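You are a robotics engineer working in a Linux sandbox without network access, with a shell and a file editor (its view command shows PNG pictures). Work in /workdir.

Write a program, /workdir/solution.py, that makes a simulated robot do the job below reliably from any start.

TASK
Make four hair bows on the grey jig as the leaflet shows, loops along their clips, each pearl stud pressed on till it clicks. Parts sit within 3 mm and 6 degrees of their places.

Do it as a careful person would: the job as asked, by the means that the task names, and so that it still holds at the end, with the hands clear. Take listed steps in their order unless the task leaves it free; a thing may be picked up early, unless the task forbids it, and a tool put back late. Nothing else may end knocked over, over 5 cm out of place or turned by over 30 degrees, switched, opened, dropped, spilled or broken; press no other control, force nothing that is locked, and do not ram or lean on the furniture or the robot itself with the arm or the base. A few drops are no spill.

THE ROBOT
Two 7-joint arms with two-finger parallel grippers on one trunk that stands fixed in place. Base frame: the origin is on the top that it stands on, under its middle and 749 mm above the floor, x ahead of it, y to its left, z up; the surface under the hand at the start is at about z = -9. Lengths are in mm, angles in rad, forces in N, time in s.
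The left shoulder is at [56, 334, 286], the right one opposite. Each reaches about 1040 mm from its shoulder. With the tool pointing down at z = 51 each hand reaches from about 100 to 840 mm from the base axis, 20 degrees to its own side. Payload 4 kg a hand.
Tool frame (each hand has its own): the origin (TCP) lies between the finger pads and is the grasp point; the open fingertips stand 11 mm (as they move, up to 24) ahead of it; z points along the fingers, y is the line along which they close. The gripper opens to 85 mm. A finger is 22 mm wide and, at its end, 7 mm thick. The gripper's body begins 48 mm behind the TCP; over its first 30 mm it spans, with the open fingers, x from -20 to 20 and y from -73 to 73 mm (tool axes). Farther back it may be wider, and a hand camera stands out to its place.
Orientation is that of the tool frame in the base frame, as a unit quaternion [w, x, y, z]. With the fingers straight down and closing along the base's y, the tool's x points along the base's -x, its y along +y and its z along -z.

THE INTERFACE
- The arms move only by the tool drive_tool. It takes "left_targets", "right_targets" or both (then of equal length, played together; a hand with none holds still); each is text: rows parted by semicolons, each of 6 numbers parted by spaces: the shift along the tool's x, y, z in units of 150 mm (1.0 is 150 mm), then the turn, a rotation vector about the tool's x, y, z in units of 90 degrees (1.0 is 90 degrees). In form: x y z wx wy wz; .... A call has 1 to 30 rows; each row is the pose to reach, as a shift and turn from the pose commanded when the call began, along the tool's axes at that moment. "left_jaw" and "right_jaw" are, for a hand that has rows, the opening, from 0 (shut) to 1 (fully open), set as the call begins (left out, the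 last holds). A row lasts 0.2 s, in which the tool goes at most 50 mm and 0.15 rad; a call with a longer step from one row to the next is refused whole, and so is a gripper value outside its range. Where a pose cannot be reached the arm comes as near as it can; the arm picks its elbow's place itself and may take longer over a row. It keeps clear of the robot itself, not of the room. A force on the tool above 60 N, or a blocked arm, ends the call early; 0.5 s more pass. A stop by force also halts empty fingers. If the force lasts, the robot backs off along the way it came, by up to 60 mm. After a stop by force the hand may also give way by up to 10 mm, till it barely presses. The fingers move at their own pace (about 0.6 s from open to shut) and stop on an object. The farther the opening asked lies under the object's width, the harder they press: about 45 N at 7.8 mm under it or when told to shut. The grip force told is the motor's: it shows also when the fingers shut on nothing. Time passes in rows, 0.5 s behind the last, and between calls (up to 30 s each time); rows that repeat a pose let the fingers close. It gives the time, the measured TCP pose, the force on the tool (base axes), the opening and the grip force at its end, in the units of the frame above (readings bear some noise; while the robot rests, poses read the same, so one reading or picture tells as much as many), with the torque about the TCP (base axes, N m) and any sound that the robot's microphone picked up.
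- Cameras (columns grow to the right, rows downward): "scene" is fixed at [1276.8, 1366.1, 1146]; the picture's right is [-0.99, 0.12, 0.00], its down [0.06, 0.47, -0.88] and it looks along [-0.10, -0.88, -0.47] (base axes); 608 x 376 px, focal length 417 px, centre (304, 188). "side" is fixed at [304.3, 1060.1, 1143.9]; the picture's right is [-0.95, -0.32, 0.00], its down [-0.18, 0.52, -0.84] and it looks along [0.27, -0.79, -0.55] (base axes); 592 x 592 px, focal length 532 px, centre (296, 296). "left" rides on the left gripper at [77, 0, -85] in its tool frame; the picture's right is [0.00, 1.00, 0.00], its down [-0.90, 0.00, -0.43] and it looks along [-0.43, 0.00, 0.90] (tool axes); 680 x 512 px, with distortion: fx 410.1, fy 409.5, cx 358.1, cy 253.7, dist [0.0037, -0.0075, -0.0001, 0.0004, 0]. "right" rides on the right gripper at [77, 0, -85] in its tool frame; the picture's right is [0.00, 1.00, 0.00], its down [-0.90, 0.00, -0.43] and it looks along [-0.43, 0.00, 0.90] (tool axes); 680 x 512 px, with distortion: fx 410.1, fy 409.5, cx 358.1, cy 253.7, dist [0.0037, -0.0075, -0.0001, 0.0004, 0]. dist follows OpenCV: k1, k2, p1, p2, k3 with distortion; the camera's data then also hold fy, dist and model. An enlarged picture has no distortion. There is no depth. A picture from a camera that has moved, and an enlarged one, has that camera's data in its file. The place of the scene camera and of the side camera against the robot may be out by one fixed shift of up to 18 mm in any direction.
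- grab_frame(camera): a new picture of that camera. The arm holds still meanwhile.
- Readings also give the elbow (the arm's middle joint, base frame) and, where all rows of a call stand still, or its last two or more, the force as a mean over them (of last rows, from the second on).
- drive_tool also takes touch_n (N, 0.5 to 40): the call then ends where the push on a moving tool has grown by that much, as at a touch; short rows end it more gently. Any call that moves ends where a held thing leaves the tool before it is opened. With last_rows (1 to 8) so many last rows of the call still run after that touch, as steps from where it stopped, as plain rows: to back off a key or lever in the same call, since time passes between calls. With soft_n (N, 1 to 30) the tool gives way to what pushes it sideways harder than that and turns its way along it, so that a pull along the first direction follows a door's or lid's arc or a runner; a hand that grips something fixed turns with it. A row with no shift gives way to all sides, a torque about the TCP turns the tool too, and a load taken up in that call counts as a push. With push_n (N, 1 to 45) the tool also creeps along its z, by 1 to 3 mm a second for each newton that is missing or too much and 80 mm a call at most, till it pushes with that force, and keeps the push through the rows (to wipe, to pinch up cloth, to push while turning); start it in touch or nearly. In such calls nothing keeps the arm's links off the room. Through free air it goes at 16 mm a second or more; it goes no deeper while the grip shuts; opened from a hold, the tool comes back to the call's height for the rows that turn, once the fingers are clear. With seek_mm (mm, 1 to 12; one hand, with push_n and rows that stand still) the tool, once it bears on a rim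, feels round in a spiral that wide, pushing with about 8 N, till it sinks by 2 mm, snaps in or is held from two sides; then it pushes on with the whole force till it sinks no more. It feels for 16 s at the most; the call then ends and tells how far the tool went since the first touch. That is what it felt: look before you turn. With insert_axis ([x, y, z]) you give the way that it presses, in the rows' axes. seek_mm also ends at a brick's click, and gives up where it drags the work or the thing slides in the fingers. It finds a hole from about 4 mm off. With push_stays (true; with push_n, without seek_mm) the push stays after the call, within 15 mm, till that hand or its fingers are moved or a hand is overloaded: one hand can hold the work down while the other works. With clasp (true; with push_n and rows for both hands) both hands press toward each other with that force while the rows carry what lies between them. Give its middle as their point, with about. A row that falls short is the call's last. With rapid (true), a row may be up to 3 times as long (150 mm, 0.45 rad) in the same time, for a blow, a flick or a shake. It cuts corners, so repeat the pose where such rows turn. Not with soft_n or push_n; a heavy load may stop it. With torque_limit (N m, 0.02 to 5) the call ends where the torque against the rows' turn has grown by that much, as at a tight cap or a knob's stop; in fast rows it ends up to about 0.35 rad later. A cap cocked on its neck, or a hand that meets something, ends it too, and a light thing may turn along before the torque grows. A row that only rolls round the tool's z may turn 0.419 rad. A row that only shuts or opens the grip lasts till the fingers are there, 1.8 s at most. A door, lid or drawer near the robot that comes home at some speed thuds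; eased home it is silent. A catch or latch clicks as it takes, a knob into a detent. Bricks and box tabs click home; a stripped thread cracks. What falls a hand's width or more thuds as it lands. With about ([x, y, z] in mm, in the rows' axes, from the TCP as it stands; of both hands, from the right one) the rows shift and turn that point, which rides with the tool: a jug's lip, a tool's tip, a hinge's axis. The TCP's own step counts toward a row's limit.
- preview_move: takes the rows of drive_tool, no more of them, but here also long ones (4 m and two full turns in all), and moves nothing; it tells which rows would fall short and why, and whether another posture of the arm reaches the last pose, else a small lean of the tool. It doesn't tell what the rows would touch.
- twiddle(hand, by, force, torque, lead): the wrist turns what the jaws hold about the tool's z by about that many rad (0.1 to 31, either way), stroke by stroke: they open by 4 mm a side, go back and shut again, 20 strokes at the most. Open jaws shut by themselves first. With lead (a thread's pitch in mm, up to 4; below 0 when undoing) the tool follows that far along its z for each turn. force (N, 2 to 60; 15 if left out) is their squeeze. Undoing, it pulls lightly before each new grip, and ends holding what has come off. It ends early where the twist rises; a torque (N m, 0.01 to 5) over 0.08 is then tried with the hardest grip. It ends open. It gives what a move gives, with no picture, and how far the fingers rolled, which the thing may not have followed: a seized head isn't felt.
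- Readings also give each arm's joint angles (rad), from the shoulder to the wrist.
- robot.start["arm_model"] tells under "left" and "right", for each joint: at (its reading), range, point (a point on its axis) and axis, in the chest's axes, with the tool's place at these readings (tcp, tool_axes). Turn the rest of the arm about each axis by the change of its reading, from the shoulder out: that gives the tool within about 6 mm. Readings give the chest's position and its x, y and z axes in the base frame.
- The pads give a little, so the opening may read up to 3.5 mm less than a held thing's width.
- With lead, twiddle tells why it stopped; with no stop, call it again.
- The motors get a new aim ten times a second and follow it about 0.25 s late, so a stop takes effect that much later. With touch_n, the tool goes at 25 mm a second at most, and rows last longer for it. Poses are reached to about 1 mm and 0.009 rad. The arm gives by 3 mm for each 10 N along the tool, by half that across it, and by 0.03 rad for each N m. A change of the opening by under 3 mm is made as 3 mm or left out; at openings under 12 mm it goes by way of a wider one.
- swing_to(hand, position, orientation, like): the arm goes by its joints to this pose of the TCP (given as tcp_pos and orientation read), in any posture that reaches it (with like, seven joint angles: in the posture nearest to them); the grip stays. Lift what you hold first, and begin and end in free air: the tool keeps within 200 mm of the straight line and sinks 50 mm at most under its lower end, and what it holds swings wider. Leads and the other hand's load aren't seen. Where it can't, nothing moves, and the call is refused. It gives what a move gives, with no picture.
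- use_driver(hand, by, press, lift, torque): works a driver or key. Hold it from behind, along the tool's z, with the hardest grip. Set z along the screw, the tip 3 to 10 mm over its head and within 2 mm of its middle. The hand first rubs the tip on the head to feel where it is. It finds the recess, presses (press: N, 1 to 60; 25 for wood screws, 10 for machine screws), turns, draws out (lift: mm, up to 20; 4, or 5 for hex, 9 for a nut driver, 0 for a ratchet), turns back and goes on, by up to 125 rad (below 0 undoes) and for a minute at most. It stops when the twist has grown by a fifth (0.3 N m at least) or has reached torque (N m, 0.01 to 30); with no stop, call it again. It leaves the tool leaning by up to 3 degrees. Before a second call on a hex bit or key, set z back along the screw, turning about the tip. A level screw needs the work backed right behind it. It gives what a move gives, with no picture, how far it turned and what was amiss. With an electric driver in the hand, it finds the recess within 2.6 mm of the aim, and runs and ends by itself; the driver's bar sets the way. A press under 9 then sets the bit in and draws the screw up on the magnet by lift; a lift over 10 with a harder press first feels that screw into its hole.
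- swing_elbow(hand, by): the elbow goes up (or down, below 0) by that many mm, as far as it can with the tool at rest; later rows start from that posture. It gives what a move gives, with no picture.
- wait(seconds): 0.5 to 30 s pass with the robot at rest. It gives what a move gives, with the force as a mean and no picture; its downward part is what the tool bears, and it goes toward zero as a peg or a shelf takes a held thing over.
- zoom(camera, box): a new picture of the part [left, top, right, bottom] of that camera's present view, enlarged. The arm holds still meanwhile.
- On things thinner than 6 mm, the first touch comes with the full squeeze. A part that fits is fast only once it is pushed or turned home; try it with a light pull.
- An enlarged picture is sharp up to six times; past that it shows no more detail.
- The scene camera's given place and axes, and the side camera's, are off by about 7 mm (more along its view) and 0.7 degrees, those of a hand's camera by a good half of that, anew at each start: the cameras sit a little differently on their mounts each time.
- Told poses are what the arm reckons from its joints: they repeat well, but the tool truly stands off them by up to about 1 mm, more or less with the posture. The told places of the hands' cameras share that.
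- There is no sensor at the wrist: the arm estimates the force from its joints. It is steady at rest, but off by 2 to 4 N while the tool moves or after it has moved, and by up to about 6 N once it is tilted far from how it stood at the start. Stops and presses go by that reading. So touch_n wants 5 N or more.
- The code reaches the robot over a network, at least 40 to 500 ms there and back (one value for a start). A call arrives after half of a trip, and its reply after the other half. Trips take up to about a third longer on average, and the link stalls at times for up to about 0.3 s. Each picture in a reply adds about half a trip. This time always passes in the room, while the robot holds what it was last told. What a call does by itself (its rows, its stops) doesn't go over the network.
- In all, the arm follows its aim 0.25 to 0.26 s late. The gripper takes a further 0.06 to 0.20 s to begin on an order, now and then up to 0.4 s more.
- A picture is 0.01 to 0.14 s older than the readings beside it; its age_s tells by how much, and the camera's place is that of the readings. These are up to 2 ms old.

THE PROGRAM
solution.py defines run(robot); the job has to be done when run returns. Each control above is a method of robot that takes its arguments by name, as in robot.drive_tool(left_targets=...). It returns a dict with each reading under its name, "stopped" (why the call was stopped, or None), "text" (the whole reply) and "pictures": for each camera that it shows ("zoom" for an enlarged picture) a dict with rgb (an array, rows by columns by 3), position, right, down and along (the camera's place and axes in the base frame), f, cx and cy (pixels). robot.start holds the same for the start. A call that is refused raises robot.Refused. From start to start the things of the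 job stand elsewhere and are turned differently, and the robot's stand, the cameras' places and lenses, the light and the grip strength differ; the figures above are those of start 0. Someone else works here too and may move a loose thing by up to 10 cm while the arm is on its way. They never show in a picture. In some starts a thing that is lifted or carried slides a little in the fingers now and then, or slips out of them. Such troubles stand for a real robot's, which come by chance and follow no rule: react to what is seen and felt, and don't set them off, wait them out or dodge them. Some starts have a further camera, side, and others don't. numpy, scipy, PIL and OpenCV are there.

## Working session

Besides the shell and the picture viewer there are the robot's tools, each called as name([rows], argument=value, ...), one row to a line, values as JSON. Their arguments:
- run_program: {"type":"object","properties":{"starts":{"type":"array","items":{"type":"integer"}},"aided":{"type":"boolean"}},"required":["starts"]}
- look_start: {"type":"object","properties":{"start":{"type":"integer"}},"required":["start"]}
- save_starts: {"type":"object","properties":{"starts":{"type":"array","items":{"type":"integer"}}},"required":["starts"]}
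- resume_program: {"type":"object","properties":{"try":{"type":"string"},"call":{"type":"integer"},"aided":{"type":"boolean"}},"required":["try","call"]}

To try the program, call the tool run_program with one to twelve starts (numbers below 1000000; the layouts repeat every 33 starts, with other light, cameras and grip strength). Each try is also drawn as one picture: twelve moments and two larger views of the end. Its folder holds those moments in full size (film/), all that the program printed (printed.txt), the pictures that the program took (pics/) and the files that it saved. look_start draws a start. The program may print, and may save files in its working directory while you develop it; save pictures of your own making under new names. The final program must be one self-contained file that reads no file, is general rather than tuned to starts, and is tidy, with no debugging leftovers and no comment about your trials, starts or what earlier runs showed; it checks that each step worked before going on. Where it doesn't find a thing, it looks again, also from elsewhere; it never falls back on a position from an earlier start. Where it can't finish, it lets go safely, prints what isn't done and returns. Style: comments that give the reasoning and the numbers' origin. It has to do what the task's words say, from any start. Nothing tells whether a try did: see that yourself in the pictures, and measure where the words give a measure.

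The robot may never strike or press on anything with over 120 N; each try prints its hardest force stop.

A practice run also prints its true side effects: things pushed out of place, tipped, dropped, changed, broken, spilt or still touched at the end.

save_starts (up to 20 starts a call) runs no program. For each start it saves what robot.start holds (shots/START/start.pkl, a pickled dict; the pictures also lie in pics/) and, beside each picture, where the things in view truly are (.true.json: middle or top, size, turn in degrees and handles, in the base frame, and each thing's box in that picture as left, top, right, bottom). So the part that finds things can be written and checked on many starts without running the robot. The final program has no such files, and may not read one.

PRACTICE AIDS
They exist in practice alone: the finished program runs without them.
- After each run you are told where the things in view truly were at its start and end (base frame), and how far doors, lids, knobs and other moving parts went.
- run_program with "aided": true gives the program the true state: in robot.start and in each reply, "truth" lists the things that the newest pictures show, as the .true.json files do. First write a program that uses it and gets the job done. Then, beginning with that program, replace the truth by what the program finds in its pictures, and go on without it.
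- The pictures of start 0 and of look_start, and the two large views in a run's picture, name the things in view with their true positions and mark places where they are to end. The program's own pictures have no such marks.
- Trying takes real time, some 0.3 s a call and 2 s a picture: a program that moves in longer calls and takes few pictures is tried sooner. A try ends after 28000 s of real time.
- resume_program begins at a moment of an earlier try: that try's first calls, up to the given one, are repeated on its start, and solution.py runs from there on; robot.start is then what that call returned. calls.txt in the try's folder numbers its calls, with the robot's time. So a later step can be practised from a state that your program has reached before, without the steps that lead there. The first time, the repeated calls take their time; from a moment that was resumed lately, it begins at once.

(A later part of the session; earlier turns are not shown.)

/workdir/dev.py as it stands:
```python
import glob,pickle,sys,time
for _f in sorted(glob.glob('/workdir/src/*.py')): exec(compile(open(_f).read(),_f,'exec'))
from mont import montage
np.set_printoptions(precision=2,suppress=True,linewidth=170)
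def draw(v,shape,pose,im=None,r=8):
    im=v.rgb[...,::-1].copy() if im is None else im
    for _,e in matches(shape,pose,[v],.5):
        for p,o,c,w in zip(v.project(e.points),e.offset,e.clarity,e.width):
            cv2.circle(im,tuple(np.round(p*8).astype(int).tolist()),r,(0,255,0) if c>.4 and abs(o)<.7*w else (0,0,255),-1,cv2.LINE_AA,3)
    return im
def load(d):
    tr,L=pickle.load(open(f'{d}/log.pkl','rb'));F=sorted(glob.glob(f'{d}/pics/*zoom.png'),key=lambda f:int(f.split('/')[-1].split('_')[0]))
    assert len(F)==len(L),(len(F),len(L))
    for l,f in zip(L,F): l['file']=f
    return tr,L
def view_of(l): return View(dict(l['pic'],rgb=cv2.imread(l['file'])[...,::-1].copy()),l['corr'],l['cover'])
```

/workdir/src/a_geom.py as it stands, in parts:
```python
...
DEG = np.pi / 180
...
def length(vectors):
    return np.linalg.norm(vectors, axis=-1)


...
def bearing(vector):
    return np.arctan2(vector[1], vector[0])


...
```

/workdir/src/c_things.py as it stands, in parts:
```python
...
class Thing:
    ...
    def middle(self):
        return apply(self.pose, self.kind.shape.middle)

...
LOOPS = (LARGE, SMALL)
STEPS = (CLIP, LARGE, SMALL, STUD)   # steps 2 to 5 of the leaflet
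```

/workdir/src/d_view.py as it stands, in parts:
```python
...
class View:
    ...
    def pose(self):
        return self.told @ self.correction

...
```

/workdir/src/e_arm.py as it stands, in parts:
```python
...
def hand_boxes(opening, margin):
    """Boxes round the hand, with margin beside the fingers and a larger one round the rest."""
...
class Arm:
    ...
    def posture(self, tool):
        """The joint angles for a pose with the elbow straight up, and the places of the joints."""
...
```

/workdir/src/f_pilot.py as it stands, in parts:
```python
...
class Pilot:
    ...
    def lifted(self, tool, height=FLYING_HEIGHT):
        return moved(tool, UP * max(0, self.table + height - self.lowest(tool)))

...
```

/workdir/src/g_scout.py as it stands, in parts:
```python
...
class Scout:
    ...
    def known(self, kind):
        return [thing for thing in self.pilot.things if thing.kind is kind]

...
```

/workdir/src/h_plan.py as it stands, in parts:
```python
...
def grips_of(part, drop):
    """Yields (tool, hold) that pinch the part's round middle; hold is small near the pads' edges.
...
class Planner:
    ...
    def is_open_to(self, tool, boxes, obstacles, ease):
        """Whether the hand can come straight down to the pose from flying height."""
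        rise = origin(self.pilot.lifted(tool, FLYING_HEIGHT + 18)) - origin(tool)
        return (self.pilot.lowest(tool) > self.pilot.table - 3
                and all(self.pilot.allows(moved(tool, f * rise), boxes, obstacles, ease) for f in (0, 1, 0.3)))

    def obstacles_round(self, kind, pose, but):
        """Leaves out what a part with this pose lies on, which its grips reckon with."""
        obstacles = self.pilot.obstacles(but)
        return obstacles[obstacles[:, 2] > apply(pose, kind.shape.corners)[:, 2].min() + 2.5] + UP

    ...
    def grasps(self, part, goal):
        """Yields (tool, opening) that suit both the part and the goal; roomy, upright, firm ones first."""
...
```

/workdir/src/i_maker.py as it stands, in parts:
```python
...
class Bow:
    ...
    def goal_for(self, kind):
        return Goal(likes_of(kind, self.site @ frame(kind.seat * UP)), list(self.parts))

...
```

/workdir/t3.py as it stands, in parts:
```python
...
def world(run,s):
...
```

```bash
cd /workdir && cat src/i_maker.py
```

```text
# ----------------------------------------------------------------------------
# Taking parts and setting them down
# ----------------------------------------------------------------------------

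class Hand:
    """Takes one part at a time, and knows how it sits in the fingers."""

    def __init__(self, scout, planner):
        self.scout, self.planner = scout, planner
        self.pilot, self.arm = scout.pilot, scout.arm
        self.source = None   # the tool's pose where it took its load

    def reach_for(self, part, goal):
        """Brings the open fingers down round the part, after a last look that it is still there."""
        arm, pilot, shape = self.arm, self.pilot, part.kind.shape
        for tool, opening in itertools.islice(self.planner.grasps(part, goal), 40):
            if pilot.hover(tool) and arm.can_follow([tool]):
                break
        else:
            raise Trouble("the arm can't get at it")
        print("DBG grasp", origin(tool), round(heading_and_lean(tool)[0] / DEG), heading_and_lean(tool)[1][:2] / DEG, opening, origin(inverse(tool) @ part.pose))
        self.planner.used.append((tool, opening))
        arm.set_jaw(opening)
        self.descend(pilot.lifted(tool, apply(part.pose, shape.corners)[:, 2].max() + 6 - pilot.table))
        view = arm.picture(part.middle, shape.radius + 8)
        view.cover += self.scout.cover(part.middle, but=part)
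        score, pose = best_fit(shape, [part.pose], [view], (2, 2, 0.1, 0.002, 0.002, 0.02), 1.5)
        print("DBG above", origin(pose) - origin(part.pose), round(score, 2))
        if score < 0.35 or length(origin(pose) - origin(part.pose)) > 2.5:
            raise Trouble("it isn't under the fingers")
        self.descend(tool)

    def descend(self, tool):
        if self.arm.feel(tool) > 2.5:
            raise Trouble("the hand touched something on its way down")

    def pick(self, part, goal):
        arm, width = self.arm, part.kind.width
        self.reach_for(part, goal)
        held = inverse(arm.pose) @ part.pose
        arm.set_jaw(part.kind.squeeze)
        print("DBG shut", arm.opening, arm.robot.last["right_grasp_force"], origin(held))
        if not arm.holds_something() or arm.opening > width + 3:
            arm.set_jaw(max(arm.opening, width) + 9)
            raise Trouble("the fingers didn't close on its middle")
        # The pads have centred the part and laid its axis flat against them.
        held = moved(held, turn=turn_between(held[:3, 2], unit(held[:3, 2] * (1, 0, 1))))
        held[1, 3] = 0
        self.scout.forget(part)
        self.pilot.load, self.source = replace(part, pose=held), arm.aim

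    def check_load(self):
        """Measures how the part sits in the fingers now, as it may have slid down."""
        arm, load = self.arm, self.pilot.load
        if not arm.holds_something():
            raise Trouble("it has slipped out of the fingers")
        shape = load.kind.shape
        if load.kind in LOOPS:   # they are soft
            shape = shape.narrowed(min(1, arm.opening / load.kind.width))
        view = arm.picture(apply(arm.pose, load.middle), shape.radius + 12)
        guess, axes = arm.pose @ load.pose, tool_pose(UP, bearing(arm.pose[:, 1]) - 90 * DEG)[:3, :3]
        guesses = [moved(guess, -slide * UP) for slide in (0, -2, 2, 4, 7)]
        score, pose = best_fit(shape, guesses, [view], (0.1, 0.3, 2, 0.002, 0.005, 0.05), 1.5, axes)
        print("DBG load", difference(inverse(arm.pose) @ pose, load.pose) / (1, 1, 1, DEG, DEG, DEG), round(score, 2), arm.opening, T(Thing(load.kind, pose), arm.pose))
        if score < 0.35:
            raise Trouble("it doesn't sit in the fingers as it should")
        load.pose = inverse(arm.pose) @ pose

    def setting(self, goal):
        """The tool's pose that would set the load at the goal."""
        tool = self.planner.setting(self.pilot.load, self.pilot.load.pose, goal)
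        if tool is None:
            raise Trouble("there is no room for the hand at its place")
        return tool

    def line_up(self, goal, tool):
        """Hovers over the goal and corrects the tool's pose for how the load sits now."""
        if not self.pilot.hover(tool):
            raise Trouble("the arm can't bring it to its place")
        self.check_load()
        tools = [pose @ inverse(self.pilot.load.pose) for pose in goal.poses]
        return min(tools, key=lambda other: length(difference(other, tool)[3:]))

    def set_down(self, goal):
        self.arm.feel(moved(self.line_up(goal, self.setting(goal)), -UP))
        self.release()

    def put_back(self):
        """Lowers the load where it came from, till it touches, and lets go."""
        if not self.pilot.hover(self.source):
            self.source = moved(self.arm.aim, UP * (self.pilot.table - self.pilot.lowest(self.arm.aim)))
        self.arm.feel(moved(self.source, -UP))
        self.release()

    def release(self):
        """Opens the fingers and lifts them clear. Gives the part, where it should now be."""
        arm, load = self.arm, self.pilot.load
        part = replace(load, pose=arm.pose @ load.pose)
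        arm.set_jaw(max(arm.opening, load.kind.width) + 9)
        self.pilot.load = None
        self.pilot.things.append(part)
        self.pilot.rise()
        return part


# ----------------------------------------------------------------------------
# Making the bows
# ----------------------------------------------------------------------------

SETBACKS = 14   # after so many with one part, its bow is given up


@dataclass(eq=False)
class Bow:
    number: int
    site: np.ndarray   # the middle of its nest's floor; later the point there under the post's tip
    parts: list
    setbacks: int = 0
    clicked: bool = False

    @property
    def step(self):
        """The number of the part that is next; a stud counts as on only once it has clicked."""
        return min(len(self.parts), len(STEPS) - (not self.clicked))

    def goal_for(self, kind):
        return Goal(likes_of(kind, self.site @ frame(kind.seat * UP)), list(self.parts))

    def misfit(self, part):
        """The shift and turn that would take the part to its place."""
        return min((difference(pose, part.pose) for pose in self.goal_for(part.kind).poses),
                   key=lambda way: length(way[3:]))

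    def bears(self, part):
        """Whether the part is in its place. Till it is pressed, a stud wobbles 2 mm higher."""
        off, slack = self.misfit(part), 1.6 if part.kind is STUD and not self.clicked else 1
        return length(off[:2]) < 2.5 and abs(off[2]) < 3 * slack and length(off[3:5]) < 6 * DEG * slack


class Maker:
    """Takes the parts to the jig one by one, and sees to it that each sits right."""

    def __init__(self, arm):
        self.arm, self.pilot = arm, Pilot(arm)
        self.scout, self.planner = Scout(self.pilot), Planner(self.pilot)
        self.hand = Hand(self.scout, self.planner)
        self.bows = []
        self.colours = {}

    def prepare(self):
        scout = self.scout
        scout.find_jig()
        self.colours = scout.read_leaflet(scout.find_leaflet(), scout.calibrate())
        print("DBG leaflet", {k.name: np.array(c).tolist() for k, c in self.colours.items()})
        level = frame(origin(scout.jig.pose), bearing(scout.jig.pose[:, 0]) * UP)
        self.bows = [Bow(number, level @ frame(nest), []) for number, nest in enumerate(NESTS)]
        scout.survey(STEPS, scout.jig.middle)

    def choose(self, kind, bow):
        """The nearest loose part that may go on the bow: any clip or stud, but the loop of its colour."""
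        self.scout.survey([kind], origin(self.arm.pose))
        parts = self.scout.known(kind)
        if parts and kind in LOOPS:
            # Print and ribbon differ in hue, so the best whole pairing counts.
            # With a loop missing, it is trusted only where it is also about the nearest.
            unlike = colour_distances([part.colour for part in parts], self.colours[kind])
            print("DBG colours", np.sort([sum(unlike[k, n] for n, k in enumerate(p)) for p in itertools.permutations(range(len(parts)), 4)])[:2].round(3))
            parts = [parts[k] for k, number in zip(*linear_sum_assignment(unlike)) if number == bow.number
                     and (not self.scout.lacks(kind) or unlike[k, number] < unlike[k].min() + 0.03)]
        parts = [part for part in parts if not part.mounted]
        if not parts:
            bow.setbacks += SETBACKS // 4   # the whole bench has been searched
            raise Trouble("no such part is in sight")
        return min(parts, key=lambda part: length(part.middle - origin(bow.site)) + 150 * part.tries)

    def locate_site(self, bow, tool):
        """Measures the nest or the post afresh, past the fingers and their load on either side."""
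        arm, load, views = self.arm, self.pilot.load, []
        for aside in (36, -36):
            if self.pilot.fly(tool @ frame((0, aside, 0))):
                views.append(arm.picture(origin(bow.site) + UP * (25 if bow.parts else 0), 42))
                views[-1].cover += load.kind.shape.solids_at(arm.pose @ load.pose)
        level = (3, 3, 0.01, 1e-4, 1e-4, 1e-4)   # its height is known better than these views tell it
        if bow.parts:
            top = bow.parts[-1]
            guesses = [moved(top.pose, shift) for shift in np.r_[[(0, 0, 0)], ring(1.5, 0, 4)]]
            score, pose = best_fit(top.kind.shape, guesses, views, (*level[:5], 0.1), 1.5, piece=0)
            site = moved(bow.site, (origin(pose) - origin(bow.site)) * (1, 1, 0))
            for view in views:
                view.cover += self.scout.cover(origin(site), but=bow.parts[0])
            clear, post = best_fit(POST, [site], views, level, 1)
            print("DBG post", origin(post) - origin(site), round(clear, 2))
            site = post if clear > 0.4 else site
        else:
            for view in views:
                view.cover += self.scout.cover(origin(bow.site))
            nest = frame(NESTS[bow.number])
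            score, pose = best_fit(JIG.shape, [bow.site @ inverse(nest)], views, level, 1.5)
            site = pose @ nest
        print("DBG site", bow.number, origin(site) - origin(bow.site), round(score, 2))
        if score < 0.35:
            raise Trouble("its place on the jig doesn't look as it should")
        bow.site = moved(bow.site, origin(site) - origin(bow.site))

    def insert(self, bow):
        """Brings the load into the nest or onto the post, by sight, and down it by touch."""
        kind = self.pilot.load.kind
        travel = (POST_HEIGHT if bow.parts else NEST_HEIGHT) - kind.seat
        # The play is 0.5 mm a side, and the post's tapered tip adds 1 mm.
        # If the part lands on a rim, it is lifted and tried about that far to each side.
        nudges = ring(1.5 if bow.parts else 1.0, 0, 6)
        for some in (nudges[:0], nudges[::3], nudges[[1, 4, 2, 5]]):
            tool = self.hand.setting(bow.goal_for(kind))
            self.locate_site(bow, tool)
            tool = self.hand.line_up(bow.goal_for(kind), tool)
            for nudge in np.r_[[(0, 0, 0)], some]:
                aim = moved(tool, apply(frame(turn=UP * (bearing(tool[:, 1]) + 90 * DEG)), nudge))
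                self.pilot.glide(moved(aim, UP * (travel + 4)))
                self.arm.feel(moved(aim, -1.5 * UP))
                print("DBG down", nudge[:2], difference(self.arm.pose, aim)[:3], self.arm.force, self.arm.opening)
                if self.arm.pose[2, 3] - aim[2, 3] < 0.55 * travel:
                    return
                self.pilot.glide(moved(aim, UP * (travel + 4)))
        raise Trouble("it doesn't go down in its place")

    def inspect(self, part, bow):
        """Looks whether the part is down in its place, and once more from the side if it seems not."""
        for turn in (0, 70):
            seen = self.scout.measure(part, self.pilot.gazing(part.middle, -UP, turn * DEG))
            print("DBG misfit", bow.misfit(part) / (1, 1, 1, DEG, DEG, DEG))
            if seen and bow.bears(part):
                off = bow.misfit(part)   # what it rests on tells its height and tilt better
                part.pose = moved(part.pose, off[2] * UP, off[3:] * (1, 1, 0))
                return True
        return False

    def mount(self, kind, bow):
        """Fetches the part, sets it in its place and checks it there."""
        print("DBG ====", kind.name, bow.number)
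        part, goal = self.choose(kind, bow), bow.goal_for(kind)
        part.tries += 1
        tool, opening = next(self.planner.grasps(part, goal), (self.pilot.gazing(part.middle, -UP), 25))
        self.arm.set_jaw(opening)
        if not self.scout.measure(part, tool):
            self.scout.forget(part)
            raise Trouble("it isn't where it was seen")
        if not bow.bears(part):
            if not any(self.planner.grasps(part, goal)):
                stop = self.planner.stopover(part, goal)
                print("DBG stopover", origin(stop.poses[0]), stop.poses[0][:3, 2], stop.drop)
                self.hand.pick(part, stop)
                self.hand.set_down(stop)
                return
            self.hand.pick(part, goal)
            self.arm.clicks = 0
            self.insert(bow)
            part = self.hand.release()
            bow.clicked = kind is STUD and self.arm.clicks > 0
        if not self.inspect(part, bow):
            raise Trouble("it doesn't sit in its place")
        part.mounted, bow.setbacks = True, 0
        bow.parts.append(part)
        self.straighten(bow, 2.5 * DEG)

    def most_askew(self, bow):
        """Measures how the bow's loops are turned. Gives the worst one, and the turn that it lacks."""
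        middle, loops = bow.parts[1].middle, bow.parts[1:3]
        view = self.pilot.look(middle, self.pilot.gazing(middle, -UP), 190, LARGE.shape.radius + 8)
        fingers = view.cover
        for loop in loops[::-1]:
            view.cover = fingers + self.scout.cover(middle, but=loop)
            guesses = [moved(loop.pose, turn=turn * DEG * UP) for turn in range(0, 180, 10)]
            score, loop.pose = best_fit(loop.kind.shape, guesses, [view], (1, 1, 0.01, 1e-4, 1e-4, 0.1), 2)
            print("DBG yaw", loop.kind.name, np.round([bow.misfit(loop)[5] / DEG, score], 2), T(loop))
            if score < 0.35:
                raise Trouble(f"the {loop.kind.name} can't be made out on the post")
        return max(((loop, bow.misfit(loop)[5]) for loop in loops), key=lambda entry: abs(entry[1]))

    def straighten(self, bow, limit):
        """A loop turns freely on the post. It is turned back if it is off by more than the limit."""
        for _ in range(5) if len(bow.parts) > 1 else ():
            loop, turn = self.most_askew(bow)
            if abs(turn) < limit:
                return
            self.hand.reach_for(loop, bow.goal_for(loop.kind))
            self.arm.set_jaw(loop.kind.width - 2)
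            self.pilot.glide(moved(self.arm.aim, turn=turn * UP))
            self.arm.set_jaw(loop.kind.width + 9)
            self.pilot.rise()

    def press(self, bow):
        """Presses on the pearl with the shut fingertips, a little harder each time, till the click is heard."""
        arm, stud = self.arm, bow.parts[-1]
        on_top = tool_pose((STUD.shape.corners[:, 2].max() + fingertip(0)) * UP, 0)
        tool = self.planner.setting(stud, inverse(on_top), bow.goal_for(STUD))
        arm.set_jaw(0)
        if tool is None or not self.pilot.hover(tool):
            raise Trouble("the hand can't come over it")
        arm.clicks, shift = 0, np.zeros(3)
        if arm.feel(moved(tool, -UP)) > 7:
            raise Trouble("it stands too high to be on the post")
        print("DBG touch", origin(arm.pose) - origin(tool))
        for _ in range(24):
            # Push fits take up to about 42 N, the reading may be 4 N out, and the arm stops at 60.
            if arm.clicks or length(arm.force) > 53 or arm.pose[2, 3] < tool[2, 3] - 5:
                break
            # The arm gives by 1.5 mm for 3 to 5 N. It gives sideways too, which would tip the clip.
            step = (origin(tool) - origin(arm.pose)) * (1, 1, 0) - 1.5 * UP
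            shift += step
            if arm.follow([moved(arm.aim, step)] * 2):
                break
            print("DBG push", shift, origin(arm.pose) - origin(tool), arm.force, arm.opening)
        arm.follow(line_to(moved(arm.aim, -shift), arm.aim, 3))
        bow.clicked = arm.clicks > 0
        self.pilot.rise()
        if not bow.clicked:
            raise Trouble("it doesn't click")
        if not self.inspect(stud, bow):
            raise Trouble("it has clicked, but the bow doesn't sit right")
        self.straighten(bow, 4 * DEG)

    def free_hand(self):
        """Puts back what the hand still holds, lifts it clear and opens it."""
        if self.pilot.load and self.arm.holds_something():
            self.hand.put_back()
        self.pilot.load = None
        self.pilot.rise()
        self.arm.set_jaw(OPEN)

    def recover(self, bow):
        """Frees the hand, and looks at how things lie wherever something went wrong."""
        spots = []
        for _ in range(3):
            spots.append(np.r_[origin(self.arm.pose)[:2], self.pilot.table + BOARD_FLOOR])
            self.arm.picture(spots[-1], WHOLE)   # DBG
            with self.noting("Freeing the hand"):
                self.free_hand()
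                break
        for spot in spots:
            self.scout.scan(spot)
        if bow.setbacks > 1:
            self.follow_jig()
            if bow.parts and not bow.clicked and not self.is_covered(bow) and not self.inspect(bow.parts[-1], bow):
                bow.parts.pop().mounted = False

    def is_covered(self, bow):
        """Whether a part that is still to go on may be lying on the bow and hiding it."""
        kind = STEPS[bow.step]
        near = [part for part in self.scout.known(kind) if length((part.middle - origin(bow.site))[:2]) < 50]
        return kind is not bow.parts[-1].kind and (self.scout.lacks(kind) or bool(near))

    def follow_jig(self):
        """The jig is loose. If it has been moved, all that is on it has gone along."""
        jig = self.scout.jig
        view = self.pilot.look(jig.middle, self.pilot.gazing(jig.middle, -UP), 400, WHOLE)
        found = self.scout.spot_large(JIG, view, origin(jig.pose), 130, 0.4) or jig
        change = min((pose @ inverse(jig.pose) for pose in likes_of(JIG, found.pose)),
                     key=lambda other: length(turn_of(other)))
        print("DBG jig", difference(change @ jig.pose, jig.pose))
        if max(length(difference(change @ bow.site, bow.site)[:3]) for bow in self.bows) > 2.5:
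            for thing in [jig] + [part for bow in self.bows for part in bow.parts]:
                thing.pose = change @ thing.pose
            for bow in self.bows:
                bow.site = change @ bow.site

    @contextlib.contextmanager
    def noting(self, what):
        try:
            yield
        except (Trouble, self.arm.robot.Refused) as trouble:
            print(f"{what}: {trouble}")

    def work(self):
        """Does each step of the leaflet on all four bows before the next."""
        while bows := [bow for bow in self.bows if bow.step < len(STEPS) and bow.setbacks < SETBACKS]:
            # A bow that keeps failing waits for the others, which may clear the way for it.
            bow = min(bows, key=lambda bow: (bow.step, bow.setbacks // 4, -len(bow.parts), -bow.setbacks))
            bow.setbacks += 1
            with self.noting(f"The {STEPS[bow.step].name} for bow {bow.number + 1}"):
                if len(bow.parts) < len(STEPS):
                    self.mount(STEPS[bow.step], bow)
                else:
                    self.press(bow)
                continue
            with self.noting("Looking things over"):
                self.recover(bow)


def run(robot):
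    left, right = Arm(robot, "left"), Arm(robot, "right")
    left.swing(tool_pose(left.shoulder + 400 * towards(60 * DEG) + 80 * UP, -120 * DEG))
    maker = Maker(right)
    maker.pilot.glide(moved(right.pose, UP * (400 - right.pose[2, 3])))
    right.swing(tool_pose(origin(right.pose), bearing(right.shoulder - origin(right.pose))))
    maker.prepare()
    maker.work()
    maker.free_hand()
    maker.pilot.look(maker.scout.jig.middle, maker.pilot.gazing(maker.scout.jig.middle, -UP), 300, 135)
    print([(len(bow.parts), bow.clicked) for bow in maker.bows])
```

```bash
cd /workdir && cat src/g_scout.py && cat t3.py devhook.py
```

```text
# ----------------------------------------------------------------------------
# Finding the things
# ----------------------------------------------------------------------------

WHOLE = 1000.0   # a radius that takes in the camera's whole view


def turns_of(kind, pose, step):
    """The pose turned about the vertical, so finely that no edge moves by more than step."""
    period = kind.period if tilt_of(pose) < 0.5 else 2 * np.pi
    count = int(period * kind.shape.radius / step) + 1
    return [moved(pose, turn=UP * period * k / count) for k in range(count)]


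def likes_of(kind, pose):
    """The poses in which an upright part looks the same."""
    return [pose @ frame(turn=turn * UP) for turn in np.arange(0, 6.28, kind.period or 30 * DEG)]


def rests_of(kind, point):
    """The poses in which a part can lie on a flat top at the point."""
    poses = [frame(turn=(angle, 0, 0)) for angle in kind.tumbles]
    return [frame(point)] + [moved(pose, point - UP * apply(pose, kind.shape.corners)[:, 2].min())
                             for pose in poses]


def colour_distances(these, those):
    """How unlike each of these colours is to each of those. Red and pink make about 0.1."""
    def hues(colours):
        red, green, blue = np.transpose(colours) / (np.sum(colours, axis=1) + 1.0)
        chroma = np.c_[(red - green) * 0.866, (red + green) / 2 - blue]
        return chroma / (length(chroma)[:, None] + 0.1)   # gloss pales a colour but keeps its hue
    return length(hues(these)[:, None] - hues(those)) ** 2


class Scout:
    """Finds the things with the hand camera and keeps the pilot's list of them."""

    def __init__(self, pilot):
        self.pilot, self.arm = pilot, pilot.arm
        self.jig = self.leaflet = None
        self.surveyed = False

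    def known(self, kind):
        return [thing for thing in self.pilot.things if thing.kind is kind]

    def lacks(self, kind):
        return len(self.known(kind)) < len(NESTS)

    def forget(self, thing):
        if thing in self.pilot.things:
            self.pilot.things.remove(thing)

    def cover(self, point, but=None):
        """The solids of the parts near a point."""
        return [solid for thing in self.pilot.things for solid in thing.solids
                if thing.kind in STEPS and thing is not but and length(thing.middle - point) < 130]

    def spot_large(self, kind, view, point, reach, least, height_spread=0.1):
        """The jig, the leaflet or a board within reach of the point, if the view shows one."""
        step = kind.shape.radius / 30
        found = view.search(kind.shape, turns_of(kind, frame(point), 1.3 * step), reach, step)
        guesses = [guess for score, guess in itertools.islice(found, 5) if score > 0.45]
        spread = (20, 20, height_spread, 0.001, 0.001, 0.1)
        score, pose = best_fit(kind.shape, guesses, [view], spread, step)
        if score > 0.25:   # it may have caught on the wrong side of a rim, 5 mm wide
            guesses = [pose] + [pose @ frame(shift) for shift in ring(5, 0, 8)]
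            score, pose = best_fit(kind.shape, guesses, [view], spread, 2)
        print("DBG spot", kind.name, round(score, 2), score and origin(pose))
        return Thing(kind, pose) if score > least else None

    def find_jig(self):
        """Looks down in front of the robot, from higher than the leaflet stands."""
        for x, y in ((450, -30), (450, -230), (400, 170), (620, -100), (280, -30)):
            point = np.array([x, y, self.pilot.table + JIG_HEIGHT])
            view = self.pilot.look(point, self.pilot.gazing(point, -UP), 490, WHOLE)
            self.jig = self.spot_large(JIG, view, point, 250, 0.5, height_spread=12)
            if self.jig:
                self.pilot.things.append(self.jig)
                return
        raise Trouble("the jig is nowhere in sight")

    def find_leaflet(self):
        """Looks round from above the jig, first towards the shoulder."""
        middle = origin(self.jig.pose) - JIG_HEIGHT * UP
        for turn in (0, 30, -30, 70, -70, 120, -120, 180):
            point = middle + 200 * towards(bearing(self.arm.shoulder - middle) + turn * DEG)
            tool = self.pilot.gazing(point, point - middle - 430 * UP, np.clip(turn, -120, 120) * DEG)
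            view = self.pilot.look(point + 100 * UP, tool, 520, WHOLE)
            self.leaflet = self.spot_large(LEAFLET, view, point, 220, 0.6, height_spread=12)
            if self.leaflet:
                self.pilot.things.append(self.leaflet)
                return view
        raise Trouble("the leaflet is nowhere in sight")

    def calibrate(self):
        """Views of the jig from three sides, at several slants and offsets, fix the camera's errors."""
        middle = origin(self.jig.pose)
        views = []
        for turn, slant, distance, aside in ((80, 15, 320, 40), (80, -12, 270, -40), (0, -18, 270, 0),
                                             (0, 10, 290, -90), (0, 10, 290, 90), (0, 28, 270, 0),
                                             (-80, -12, 270, 40), (-80, 15, 320, -40)):
            tool = tool_pose(middle, bearing(self.arm.shoulder - middle) + turn * DEG)
            views.append(self.pilot.look(middle, tool @ frame(turn=(0, slant * DEG, 0)), distance, 125, aside))
        calibrate(self.jig, views, self.arm.correction)
        scores = [agreement(JIG.shape, self.jig.pose, [view]) for view in views]
        print("DBG cal", np.round(scores, 2), origin(self.jig.pose), origin(self.arm.correction))
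        if np.median(scores) < 0.45:
            raise Trouble("the pictures of the jig don't agree with each other")
        self.pilot.table = origin(self.jig.pose)[2] - JIG_HEIGHT
        return views

    def read_leaflet(self, first_view, jig_views):
        """The colours that the leaflet shows for each nest of the jig, by the kind of loop."""
        leaflet = self.leaflet
        point = np.r_[origin(leaflet.pose)[:2], self.pilot.table]
        leaflet.pose = (self.spot_large(LEAFLET, first_view, point, 40, 0.5, height_spread=3) or leaflet).pose
        middle, normal = origin(leaflet.pose @ DRAWING), (leaflet.pose @ SHEET)[:3, 2]
        for turn in (0, 40, -40):
            view = self.pilot.look(middle, self.pilot.gazing(middle, -normal - UP, turn * DEG), 320, 85)
            pose = fit(LEAFLET.shape, leaflet.pose, [view], (5, 5, 5, 0.005, 0.005, 0.02), 5)
            print("DBG read", agreement(LEAFLET.shape, pose, [view]), origin(pose) - origin(leaflet.pose))
            if agreement(LEAFLET.shape, pose, [view], piece=1) > 0.5:
                break
        else:
            raise Trouble("the leaflet's view from above can't be made out")

        def drawn(places):
            return view.colour(apply(pose @ DRAWING, np.concatenate([ring(2, 0, 8) + p for p in places])))

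        dots = [np.median([seen.colour(apply(self.jig.pose, ring(3, 0, 8) + dot)) for seen in jig_views
                           if seen.shows(apply(self.jig.pose, ring(6, 0, 8) + dot)).all()], axis=0) for dot in DOTS]
        # The jig lies as it is drawn, or turned by half a turn, which swaps opposite nests.
        unlike = colour_distances(dots, [drawn([dot]) for dot in DOTS])
        nests = np.roll(NESTS, min((0, 2), key=lambda k: np.trace(np.roll(unlike, k, axis=1))), axis=0)
        print("DBG dots", np.trace(unlike), np.trace(np.roll(unlike, 2, axis=1)))
        # A small loop's wings end 28 mm from the post, and a large one's show beyond them.
        return {kind: [drawn([nest + (out, 0, 0), nest - (out, 0, 0)]) for nest in nests]
                for kind, out in ((LARGE, 34), (SMALL, 19))}

    def stations(self):
        """Spots 200 mm apart, all over the bench beside and in front of the leaflet."""
        middle = origin(self.jig.pose) - BOARD_FLOOR * UP
        spots = []
        for i, j in itertools.product(range(-4, 5), repeat=2):
            spot = middle + self.leaflet.pose[:3, :3] @ (200 * i + 100 * j, 173 * j, 0)
            along, behind, _ = apply(inverse(self.leaflet.pose), spot)
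            if (length(spot - middle) < 650 and length((spot - self.arm.shoulder)[:2]) < 900
                    and spot[0] > 50 and behind < (120 if abs(along) > 180 else 0)):
                spots.append(spot)
        return spots

    def overlook(self, spot):
        """Walls may stand near the bench's ends, so the hand keeps towards the jig."""
        slant = 0.45 * (spot - origin(self.jig.pose)) - 440 * UP
        view = self.pilot.look(spot, self.pilot.gazing(spot, slant), 440, 165)
        view.cover += self.leaflet.solids
        return view

    def survey(self, kinds, near):
        """Looks the bench over, beginning near a point, till four parts of each kind are known."""
        spots = self.stations()
        while spots and any(map(self.lacks, kinds)):
            centres = np.array([thing.middle for thing in self.known(BOARD) + [self.jig]])
            costs = [length(spot - near) + 3 * length(centres - spot).min() for spot in spots]
            near = spots.pop(np.argmin(costs))
            self.scan(near)
        self.surveyed = True

    def scan(self, spot):
        """Brings the list up to date with what lies round a spot."""
        try:
            view = self.overlook(spot)
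        except Trouble as trouble:
            print("Skipping a look:", trouble)
            return
        if len(self.known(BOARD)) < 2:
            self.spot_board(self.arm.picture(spot, WHOLE), spot)
        for thing in list(self.pilot.things):
            if thing.kind in STEPS and not thing.mounted and self.is_gone(thing, view):
                print("DBG gone", thing.kind.name, thing.middle)
                self.forget(thing)
            else:
                view.explain(thing)
        finds = [find for kind in (LARGE, SMALL, STUD, CLIP) for find in self.spot_parts(kind, view, spot)]
        if finds:
            self.confirm(finds)

    def spot_board(self, view, spot):
        for thing in self.pilot.things:
            view.explain(thing)
        board = self.spot_large(BOARD, view, np.r_[spot[:2], self.pilot.table], 170, 0.5)
        if board and all(length(board.middle - other.middle) > 200 for other in self.known(BOARD)):
            if view.shows(apply(board.pose, oblong(125, 125, 0))).sum() >= 3:
                self.pilot.things.append(board)

    def is_gone(self, part, view):
        shape = part.kind.shape
        if not view.shows(apply(part.pose, shape.corners)).all():
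            return False
        pose = fit(shape, part.pose, [view], (2, 2, 1, 0.01, 0.01, 0.02), 1.5)
        return agreement(shape, pose, [view]) < 0.25

    def spot_parts(self, kind, view, spot):
        """Yields each new part that the view seems to show, with an enlarged picture of it."""
        shape, best = kind.shape, 0
        flat = [pose for rest in rests_of(kind, spot - 3 * UP) for pose in turns_of(kind, rest, 2.5)]
        searches = [(flat, 220, (5, 5, 5, 0.02, 0.02, 0.1))]
        if self.surveyed and self.lacks(kind):   # it may have fallen onto something, and lean
            tips = np.r_[[(0, 0, 0)], ring(20 * DEG, 0, 6), ring(40 * DEG, 0, 8)]
            tipped = [moved(pose, rise * UP, tip) for pose in flat for rise in (8, 28) for tip in tips]
            searches.append((tipped, 130, (5, 5, 10, 0.1, 0.1, 0.1)))
        for poses, reach, spread in searches:
            for score, guess in itertools.islice(view.search(shape, poses, reach, 2), 8) if best < 0.7 else ():
                if score < 0.42:
                    break
                part = Thing(kind, fit(shape, guess, [view], spread, 2))
                if agreement(shape, part.pose, [view]) < 0.33:
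                    continue
                close = self.arm.picture(part.middle, shape.radius + 8)
                part.pose = fit(shape, part.pose, [close], spread, 1.5)
                print("DBG cand", kind.name, reach, part.middle.round(), round(tilt_of(part.pose) / DEG), np.round([score, agreement(shape, part.pose, [view]), agreement(shape, part.pose, [close]), agreement(shape, part.pose, [close], piece=0)], 2), T(part))
                score = agreement(shape, part.pose, [close])
                if score > 0.4:
                    best = max(best, score)
                    yield part, close
                if score > 0.7:
                    view.explain(part)

    def confirm(self, finds):
        """A second view tells true parts, and their heights, from marks on the floor or a wall."""
        if not any(self.pilot.fly(self.arm.aim @ frame((0, aside, 0))) for aside in (70, -70)):
            return
        rated = []
        for part, first in finds:
            shape = part.kind.shape
            views = [first, self.arm.picture(part.middle, shape.radius + 12)]
            _, part.pose = locate(part, views, np.arange(0, 60, 6) - self.height_of(part))
            if part.kind in LOOPS:
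                wings = oblong(0.6 * shape.radius, 4, 10)
                part.colour = first.colour(apply(part.pose, np.concatenate([wings + p for p in ring(2, 0, 8)])))
            slack = (1, 1, 1, 0.002, 0.002, 0.002)   # from so far, the two views may differ by a millimetre
            rated.append((min(best_fit(shape, [part.pose], [view], slack, 1.5, piece=0)[0] for view in views), part))
            print("DBG conf", part.kind.name, part.middle.round(), np.round([origin(part.pose)[2] - self.pilot.table, rated[-1][0]], 2), T(part))
        for score, part in sorted(rated, key=lambda entry: -entry[0]):
            if score > 0.48 and self.can_be_there(part):
                self.pilot.things.append(part)
                print("DBG new", part.kind.name, part.middle.round())

    def height_of(self, part):
        return apply(part.pose, part.kind.shape.corners)[:, 2].min() - self.pilot.table

    def can_be_there(self, part):
        """A part lies clear of the robot's trunk, on something, and not within another part."""
        highest = JIG_HEIGHT + POST_HEIGHT if length(part.middle - self.jig.middle) < 170 else BOARD_FLOOR + 12
        others = [thing for thing in self.pilot.things   # on a post, unlike parts come nearer
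                  if thing.kind is part.kind or (thing.kind in STEPS and not thing.mounted)]
        return (length(part.middle[:2]) > 100 and -5 < self.height_of(part) < highest
                and all(length(part.middle - other.middle) > 13 for other in others))

    def measure(self, part, tool):
        """Fits the part to two close views, taken with the hand turned like tool."""
        shape, views = part.kind.shape, []
        for aside in (35, -35):
            views.append(self.pilot.look(part.middle, tool, 190, shape.radius + 12, aside))
            views[-1].cover += self.cover(part.middle, but=part)
        score, pose = locate(part, views, range(-9, 10, 3))
        print("DBG measure", part.kind.name, origin(pose), np.round([origin(pose)[2] - self.pilot.table, tilt_of(pose) / DEG, score], 2), T(Thing(part.kind, pose)))
        # The views tell its height to a millimetre or so. What it lies flat on tells it better.
        flat = best_fit(shape, self.rests_near(part.kind, pose), views, (2, 2, 0.01, 1e-4, 1e-4, 0.05), 1, piece=0)
        if flat[0] > max(score - 0.15, 0.45):
            score, pose = flat
            print("DBG flat", round(score, 2), T(Thing(part.kind, pose)))
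        if score > 0.45:
            part.pose = pose
        return score > 0.45

    def rests_near(self, kind, pose):
        """Yields the pose laid flat on the bench, a board or the jig, if it is nearly so."""
        for level in (0, BOARD_FLOOR, JIG_HEIGHT):
            for rest in rests_of(kind, (self.pilot.table + level) * UP):
                axis = 0 if tilt_of(rest) < 0.5 else 2
                rest = moved(rest, turn=UP * (bearing(pose[:, axis]) - bearing(rest[:, axis])))
                shift = apply(pose, kind.shape.middle) - apply(rest, kind.shape.middle)
                if abs(shift[2]) < 3 and np.allclose(abs(pose[2, :3]), abs(rest[2, :3]), atol=0.1):
                    yield moved(rest, shift * (1, 1, 0))


from dev import *
import types
def world(run,s):
    tr,L=load(f'runs/{run}_start{s}')
    arm=Arm(types.SimpleNamespace(start=pickle.load(open(f'shots/{s}/start.pkl','rb'))),'right');m=Maker(arm);P=m.pilot
    F=sorted([f for l in L[2:] for f in l['fits']],key=lambda f:-f[2])
    for f in F:
        if f[0] in('JIG','BOARD','LEAFLET') and f[2]>.45 and not any(t.kind is globals()[f[0]] and length(origin(t.pose)-origin(f[1]))<200 for t in P.things): P.things.append(Thing(globals()[f[0]],f[1]))
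    jig=m.scout.jig=m.scout.known(JIG)[0];P.table=jig.pose[2,3]-16
    for t in tr:
        for k in STEPS:
            if k.name.split()[0] in t['name']:
                p=moved(frame(turn=(t.get('tilt',0)*DEG,0,0)),turn=t['yaw']*DEG*UP);P.things.append(Thing(k,moved(p,t['centre']-apply(p,k.shape.middle))))
    m.bows=[Bow(i,frame(origin(jig.pose),bearing(jig.pose[:,0])*UP)@frame(n),[]) for i,n in enumerate(NESTS)]
    return m
if __name__=='__main__':
  for s in (12,48):
    m=world('010',s);print(s,[t.kind.name for t in m.pilot.things if t.kind not in STEPS])
    if s==12: m.pilot.things.append(Thing(STUD,rests_of(STUD,np.array([420,80,m.pilot.table]))[1]))
    for p in [p for k in STEPS for p in m.scout.known(k)]:
        m.scout.forget(p)
        t0=time.time();goal=m.bows[3].goal_for(p.kind);g=next(m.planner.grasps(p,goal),None)
        if not g:
            goal=m.planner.stopover(p,goal);print('stop',origin(goal.poses[0]),goal.poses[0][:3,2],goal.drop);g=next(m.planner.grasps(p,goal),None)
        h,l=heading_and_lean(g[0]);print(p.kind.name,p.middle,round(h/DEG),l[:2]/DEG,g[1],origin(inverse(g[0])@p.pose),round(time.time()-t0,1))
# ---- dev only ----
import pickle, sys, time, traceback
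LIMIT=globals().get("LIMIT",2200);LOG=[];_run=run;_picture=Arm.picture;_note=Arm.note;_follow=Arm.follow;_swing=Arm.swing;_can=Arm.can_follow
np.set_printoptions(precision=2,suppress=True,linewidth=200)
class _Robot:
    def __init__(s,r): s._r=r;s.start=r.start;s.Refused=r.Refused;s.last=None;s.t=0;s.n=0
    def __getattr__(s,k):
        f=getattr(s._r,k)
        def g(**kw):
            s.n+=1
            if s.t>LIMIT or time.process_time()>LIMIT/3: raise SystemExit('dev limit')
            try:o=f(**kw)
            except s.Refused as e: print('DBG refused',k,e);raise
            s.last=o;s.t=o.get('time',s.t)
            for l in o['text'].split('\n'):
                if l.startswith('heard') or ('stopped' in l and 'as much as was asked' not in l) or 'out of reach' in l or 'fall short' in l or 'would meet' in l: print('DBG !!',k,l[:260])
            return o
        return g
TRUTH=[]
def T(part,tool=None):
    """measured minus true"""
    c=[t for t in TRUTH if part.kind.name.split()[0] in t['name']]
    if not c: return ''
    t=min(c,key=lambda t:length(t['centre']-part.middle));d=part.middle-t['centre']
    if length(d)>25: return 'T?'
    if tool is not None: d=d@tool[:3,:3]
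    return 'T%s yaw %.1f tilt %d'%(d.round(1),wrap(bearing(part.pose[:,0])/DEG-t['yaw'],180) if part.kind.period else 0,t.get('tilt',0))
def picture(self,point,radius):
    v=_picture(self,point,radius);TRUTH[:]=self.robot.last.get('truth') or [];f=sys._getframe(1)
    while f.f_code.co_name in('look','<listcomp>','<genexpr>'): f=f.f_back
    v.n=len(LOG);o=self.robot.last
    LOG.append(dict(tag=f.f_code.co_name,pic={k:x for k,x in o['pictures']['zoom'].items() if k!='rgb'},cover=v.cover,corr=self.correction,point=np.array(point),tool=self.pose,truth=o.get('truth'),t=self.robot.t,call=self.robot.n,fits=[]))
    return v
Arm.picture=picture
_agreement=agreement
def agreement(shape,pose,views,piece=None):
    r=_agreement(shape,pose,views,piece)
    if 1:
        name=[k for k,x in globals().items() if x is shape or getattr(x,'shape',None) is shape];name=name[0] if name else 'LARGE' if shape.radius>36 else 'SMALL'
        for v in views: LOG[v.n]['fits'].append((name,pose,r))
    return r
def swing(self,tool):
    q=self.joints;_swing(self,tool);print('DBG swing',q,self.joints,self.robot.last['stopped'] or '')
Arm.swing=swing
class _Out:
    def __init__(s,r,out): s.f=open('log.txt','w');s.r=r;s.out=out;s.buf=''
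    def write(s,x):
        s.buf+=x
        if s.buf.endswith('\n'):
            if not s.buf.startswith('DBG'):
                s.k=getattr(s,'k',0)+1
                if s.k<5 or not s.buf.startswith('The '): s.out.write(s.buf[:100].rstrip()+'\n')
            s.f.write('%6.1f #%d %s'%(s.r.t,len(LOG)-1,s.buf.replace('DBG ','')));s.buf='';s.f.flush()
    def flush(s): pass
def run(robot):
    r=_Robot(robot);out=sys.stdout;sys.stdout=_Out(r,out);t0=time.process_time()
    try:_run(r)
    except Exception: print('DBG',traceback.format_exc());raise
    finally:
        print('DBG cpu',time.process_time()-t0);sys.stdout=out;pickle.dump((robot.start.get('truth'),LOG),open('log.pkl','wb'))
```

```bash
cd /workdir && cat src/a_geom.py
```

```text
"""Makes four hair bows on the jig, in the order of the leaflet.

Every thing on the bench has a small solid model. Its edges are fitted to
enlarged pictures of the hand cameras, which are first calibrated on the jig.
Each part is measured where it lies, again in the fingers, and once more on the
jig. Lengths are in mm, angles in rad, and a pose is a 4 x 4 matrix.
"""
import contextlib
import itertools
import re
from dataclasses import dataclass, replace
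from functools import cached_property

import cv2
import numpy as np
from scipy.optimize import linear_sum_assignment
from scipy.spatial import ConvexHull
from scipy.spatial.transform import Rotation

# ----------------------------------------------------------------------------
# Geometry
# ----------------------------------------------------------------------------

DEG = np.pi / 180
UP = np.array([0.0, 0.0, 1.0])


class Trouble(Exception):
    """A step did not work. The text says what was seen or felt."""


def frame(shift=(0, 0, 0), turn=(0, 0, 0)):
    """The pose with this origin and this rotation vector."""
    pose = np.eye(4)
    pose[:3, :3] = cv2.Rodrigues(np.array(turn, float))[0]
    pose[:3, 3] = shift
    return pose


def inverse(pose):
    return np.linalg.inv(pose)


def apply(pose, points):
    return np.asarray(points, float) @ pose[:3, :3].T + pose[:3, 3]


def origin(pose):
    return pose[:3, 3]


def turn_of(pose):
    return Rotation.from_matrix(pose[:3, :3]).as_rotvec()


def moved(pose, shift=(0, 0, 0), turn=(0, 0, 0)):
    """The pose shifted, and turned about its own origin, in the base's axes."""
    result = frame(turn=turn) @ pose
    result[:3, 3] = origin(pose) + shift
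    return result


def difference(goal, pose):
    """The shift and the turn (six numbers) with which moved() takes pose to goal."""
    return np.r_[origin(goal) - origin(pose), turn_of(goal[:3, :3] @ pose[:3, :3].T)]


def line_to(goal, pose, stride):
    """Poses on the straight way to goal, at most stride and 0.1 rad apart."""
    way = difference(goal, pose)
    count = int(max(length(way[:3]) / stride, length(way[3:]) / 0.1)) + 1
    return [moved(pose, way[:3] * k / count, way[3:] * k / count) for k in range(1, count + 1)]


def length(vectors):
    return np.linalg.norm(vectors, axis=-1)


def unit(vectors):
    return vectors / np.maximum(length(vectors), 1e-9)[..., None]


def wrap(angle, period=2 * np.pi):
    return (angle + period / 2) % period - period / 2


def bearing(vector):
    return np.arctan2(vector[1], vector[0])


def towards(angle):
    return np.array([np.cos(angle), np.sin(angle), 0.0])


def turn_between(a, b):
    """The shortest turn that takes the direction a to the direction b."""
    axis = np.cross(a, b)
    return unit(axis) * np.arctan2(length(axis), a @ b)


def tilt_of(pose):
    return np.arccos(np.clip(pose[2, 2], -1, 1))


def tool_pose(place, heading, lean=(0, 0, 0)):
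    """The fingers point down and the camera looks along heading; then the tool leans."""
    down = frame(turn=heading * UP) @ np.diag([-1.0, 1.0, -1.0, 1.0])
    return moved(down, place, lean)


def heading_and_lean(tool):
    lean = turn_between(-UP, tool[:3, 2])
    return bearing(-moved(tool, turn=-lean)[:3, 0]), lean
```

```bash
cd /workdir && cat > t7.py <<'E'
from t3 import *
for s in (3,5):
    m=world('015',s);print(s,[(t.kind.name,t.middle.round()) for t in m.pilot.things if t.kind not in STEPS], m.arm.shoulder,m.arm.links, m.pilot.table)
    print(m.arm.limits.T)
    for p in [p for k in LOOPS for p in m.scout.known(k)]:
        oks=[any(m.planner.grasps(p,b.goal_for(p.kind))) for b in m.bows]
        if all(oks): continue
        print(p.kind.name,p.middle,bearing(p.pose[:,0])/DEG,oks, 'out bearing',bearing(p.middle-m.arm.shoulder)/DEG,length((p.middle-m.arm.shoulder)[:2]))
        for tool,hold in list(grips_of(p,0))[::2]:
            print('  ',round(hold),m.arm.posture(tool)[0],m.arm.posture(m.pilot.lifted(tool,96))[0][3], m.planner.is_open_to(tool,hand_boxes(24,1),m.planner.obstacles_round(p.kind,p.pose,[p]),-1))
E
python3 t7.py | cut -c1-170; grep -E "measure (large|small)" runs/015_start3/log.txt | awk '$1>470' | cut -c1-130 | sed -n '1p;22,26p'
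```

```text
3 [('leaflet', array([ 269., -202.,  127.])), ('jig', array([469., -62.,   3.])), ('board', array([ 715., -228.,   -1.])), ('board', array([268., 161.,  -1.]))] [  60.  -
[[-3.05 -2.2  -3.05  0.35 -3.05  0.1  -3.05]
 [ 3.05  2.2   3.05  2.53  3.05  2.04  3.05]]
large loop [ 765. -143.    6.] 121.99999999999999 [False, False, False, False] out bearing 14.847922248284064 729.3535562400447
   50 [ 0.17  1.51  0.    0.   -0.2   1.71 -1.2 ] 0.0 False
   60 [ 0.21  1.5   0.    0.   -0.1   1.67 -1.24] 0.0 False
   74 [ 0.26  1.41  0.    0.21  0.    1.52 -1.27] 0.0 False
   25 [ 0.26  1.41  0.    0.2  -0.    1.53 -1.27] 0.0 False
   36 [ 0.3   1.33  0.    0.39  0.1   1.4  -1.33] 0.23550180351601824 True
   25 [ 0.35  1.29  0.    0.49  0.21  1.32 -1.41] 0.38648021595397997 True
   25 [0.35 1.29 0.   0.49 0.21 1.32 1.73] 0.38648021595397997 True
   36 [0.3  1.33 0.   0.39 0.1  1.4  1.81] 0.23550180351601824 True
   50 [0.26 1.41 0.   0.21 0.   1.52 1.87] 0.0 False
   60 [ 0.21  1.5   0.    0.   -0.1   1.67  1.91] 0.0 False
   50 [ 0.17  1.51  0.    0.   -0.2   1.71  1.94] 0.0 False
5 [('leaflet', array([ 347., -249.,  126.])), ('jig', array([472.,  10.,   4.])), ('board', array([ 724., -163.,   -1.])), ('board', array([270., 187.,  -1.]))] [  60.1 -
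[[-3.05 -2.2  -3.05  0.35 -3.05  0.1  -3.05]
 [ 3.05  2.2   3.05  2.53  3.05  2.04  3.05]]
large loop [771. -78.   6.] 123.0 [False, False, False, False] out bearing 19.504089629609613 754.1764050936624
   50 [ 0.25  1.51  0.    0.   -0.2   1.69 -1.27] 0.0 False
   60 [ 0.3   1.51  0.    0.   -0.1   1.66 -1.3 ] 0.0 False
   74 [ 0.34  1.5   0.    0.   -0.    1.64 -1.34] 0.0 False
   25 [ 0.34  1.5   0.    0.   -0.    1.64 -1.34] 0.0 False
   36 [ 0.39  1.5   0.    0.    0.1   1.62 -1.37] 0.0 False
   25 [ 0.43  1.51  0.    0.    0.21  1.6  -1.42] 0.0 False
   25 [0.43 1.51 0.   0.   0.21 1.6  1.73] 0.0 False
   36 [0.39 1.5  0.   0.   0.1  1.62 1.77] 0.0 False
   50 [ 0.34  1.5   0.    0.   -0.    1.64  1.81] 0.0 False
   60 [ 0.3   1.51  0.    0.   -0.1   1.66  1.84] 0.0 False
   50 [ 0.25  1.51  0.    0.   -0.2   1.69  1.87] 0.0 False
 477.6 #131 measure large loop [ 764.75 -142.77    0.65] [7.97 0.36 0.7 ] T[-0.3  0.3 -0.3] yaw -0.1 tilt 0
1012.7 #258 measure small loop [396.73 278.4   -7.58] [-0.26  0.55  0.83] T[-0.3  0.4 -0.4] yaw 0.1 tilt 0
1035.9 #263 measure large loop [401.58 -47.69  21.76] [29.08  0.17  0.67] T[-0.4  0.3  0.9] yaw 0.4 tilt 0
1045.7 #265 measure small loop [396.77 278.66  -7.45] [-0.13  0.59  0.83] T[-0.3  0.6 -0.3] yaw 0.1 tilt 0
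1069.6 #270 measure large loop [401.46 -47.52  21.75] [29.07  0.25  0.7 ] T[-0.5  0.5  0.8] yaw 0.5 tilt 0
1081.4 #272 measure small loop [276.73 114.59   0.28] [7.6  0.27 0.9 ] T[-0.3 -0.4 -0.5] yaw 0.0 tilt 0
```

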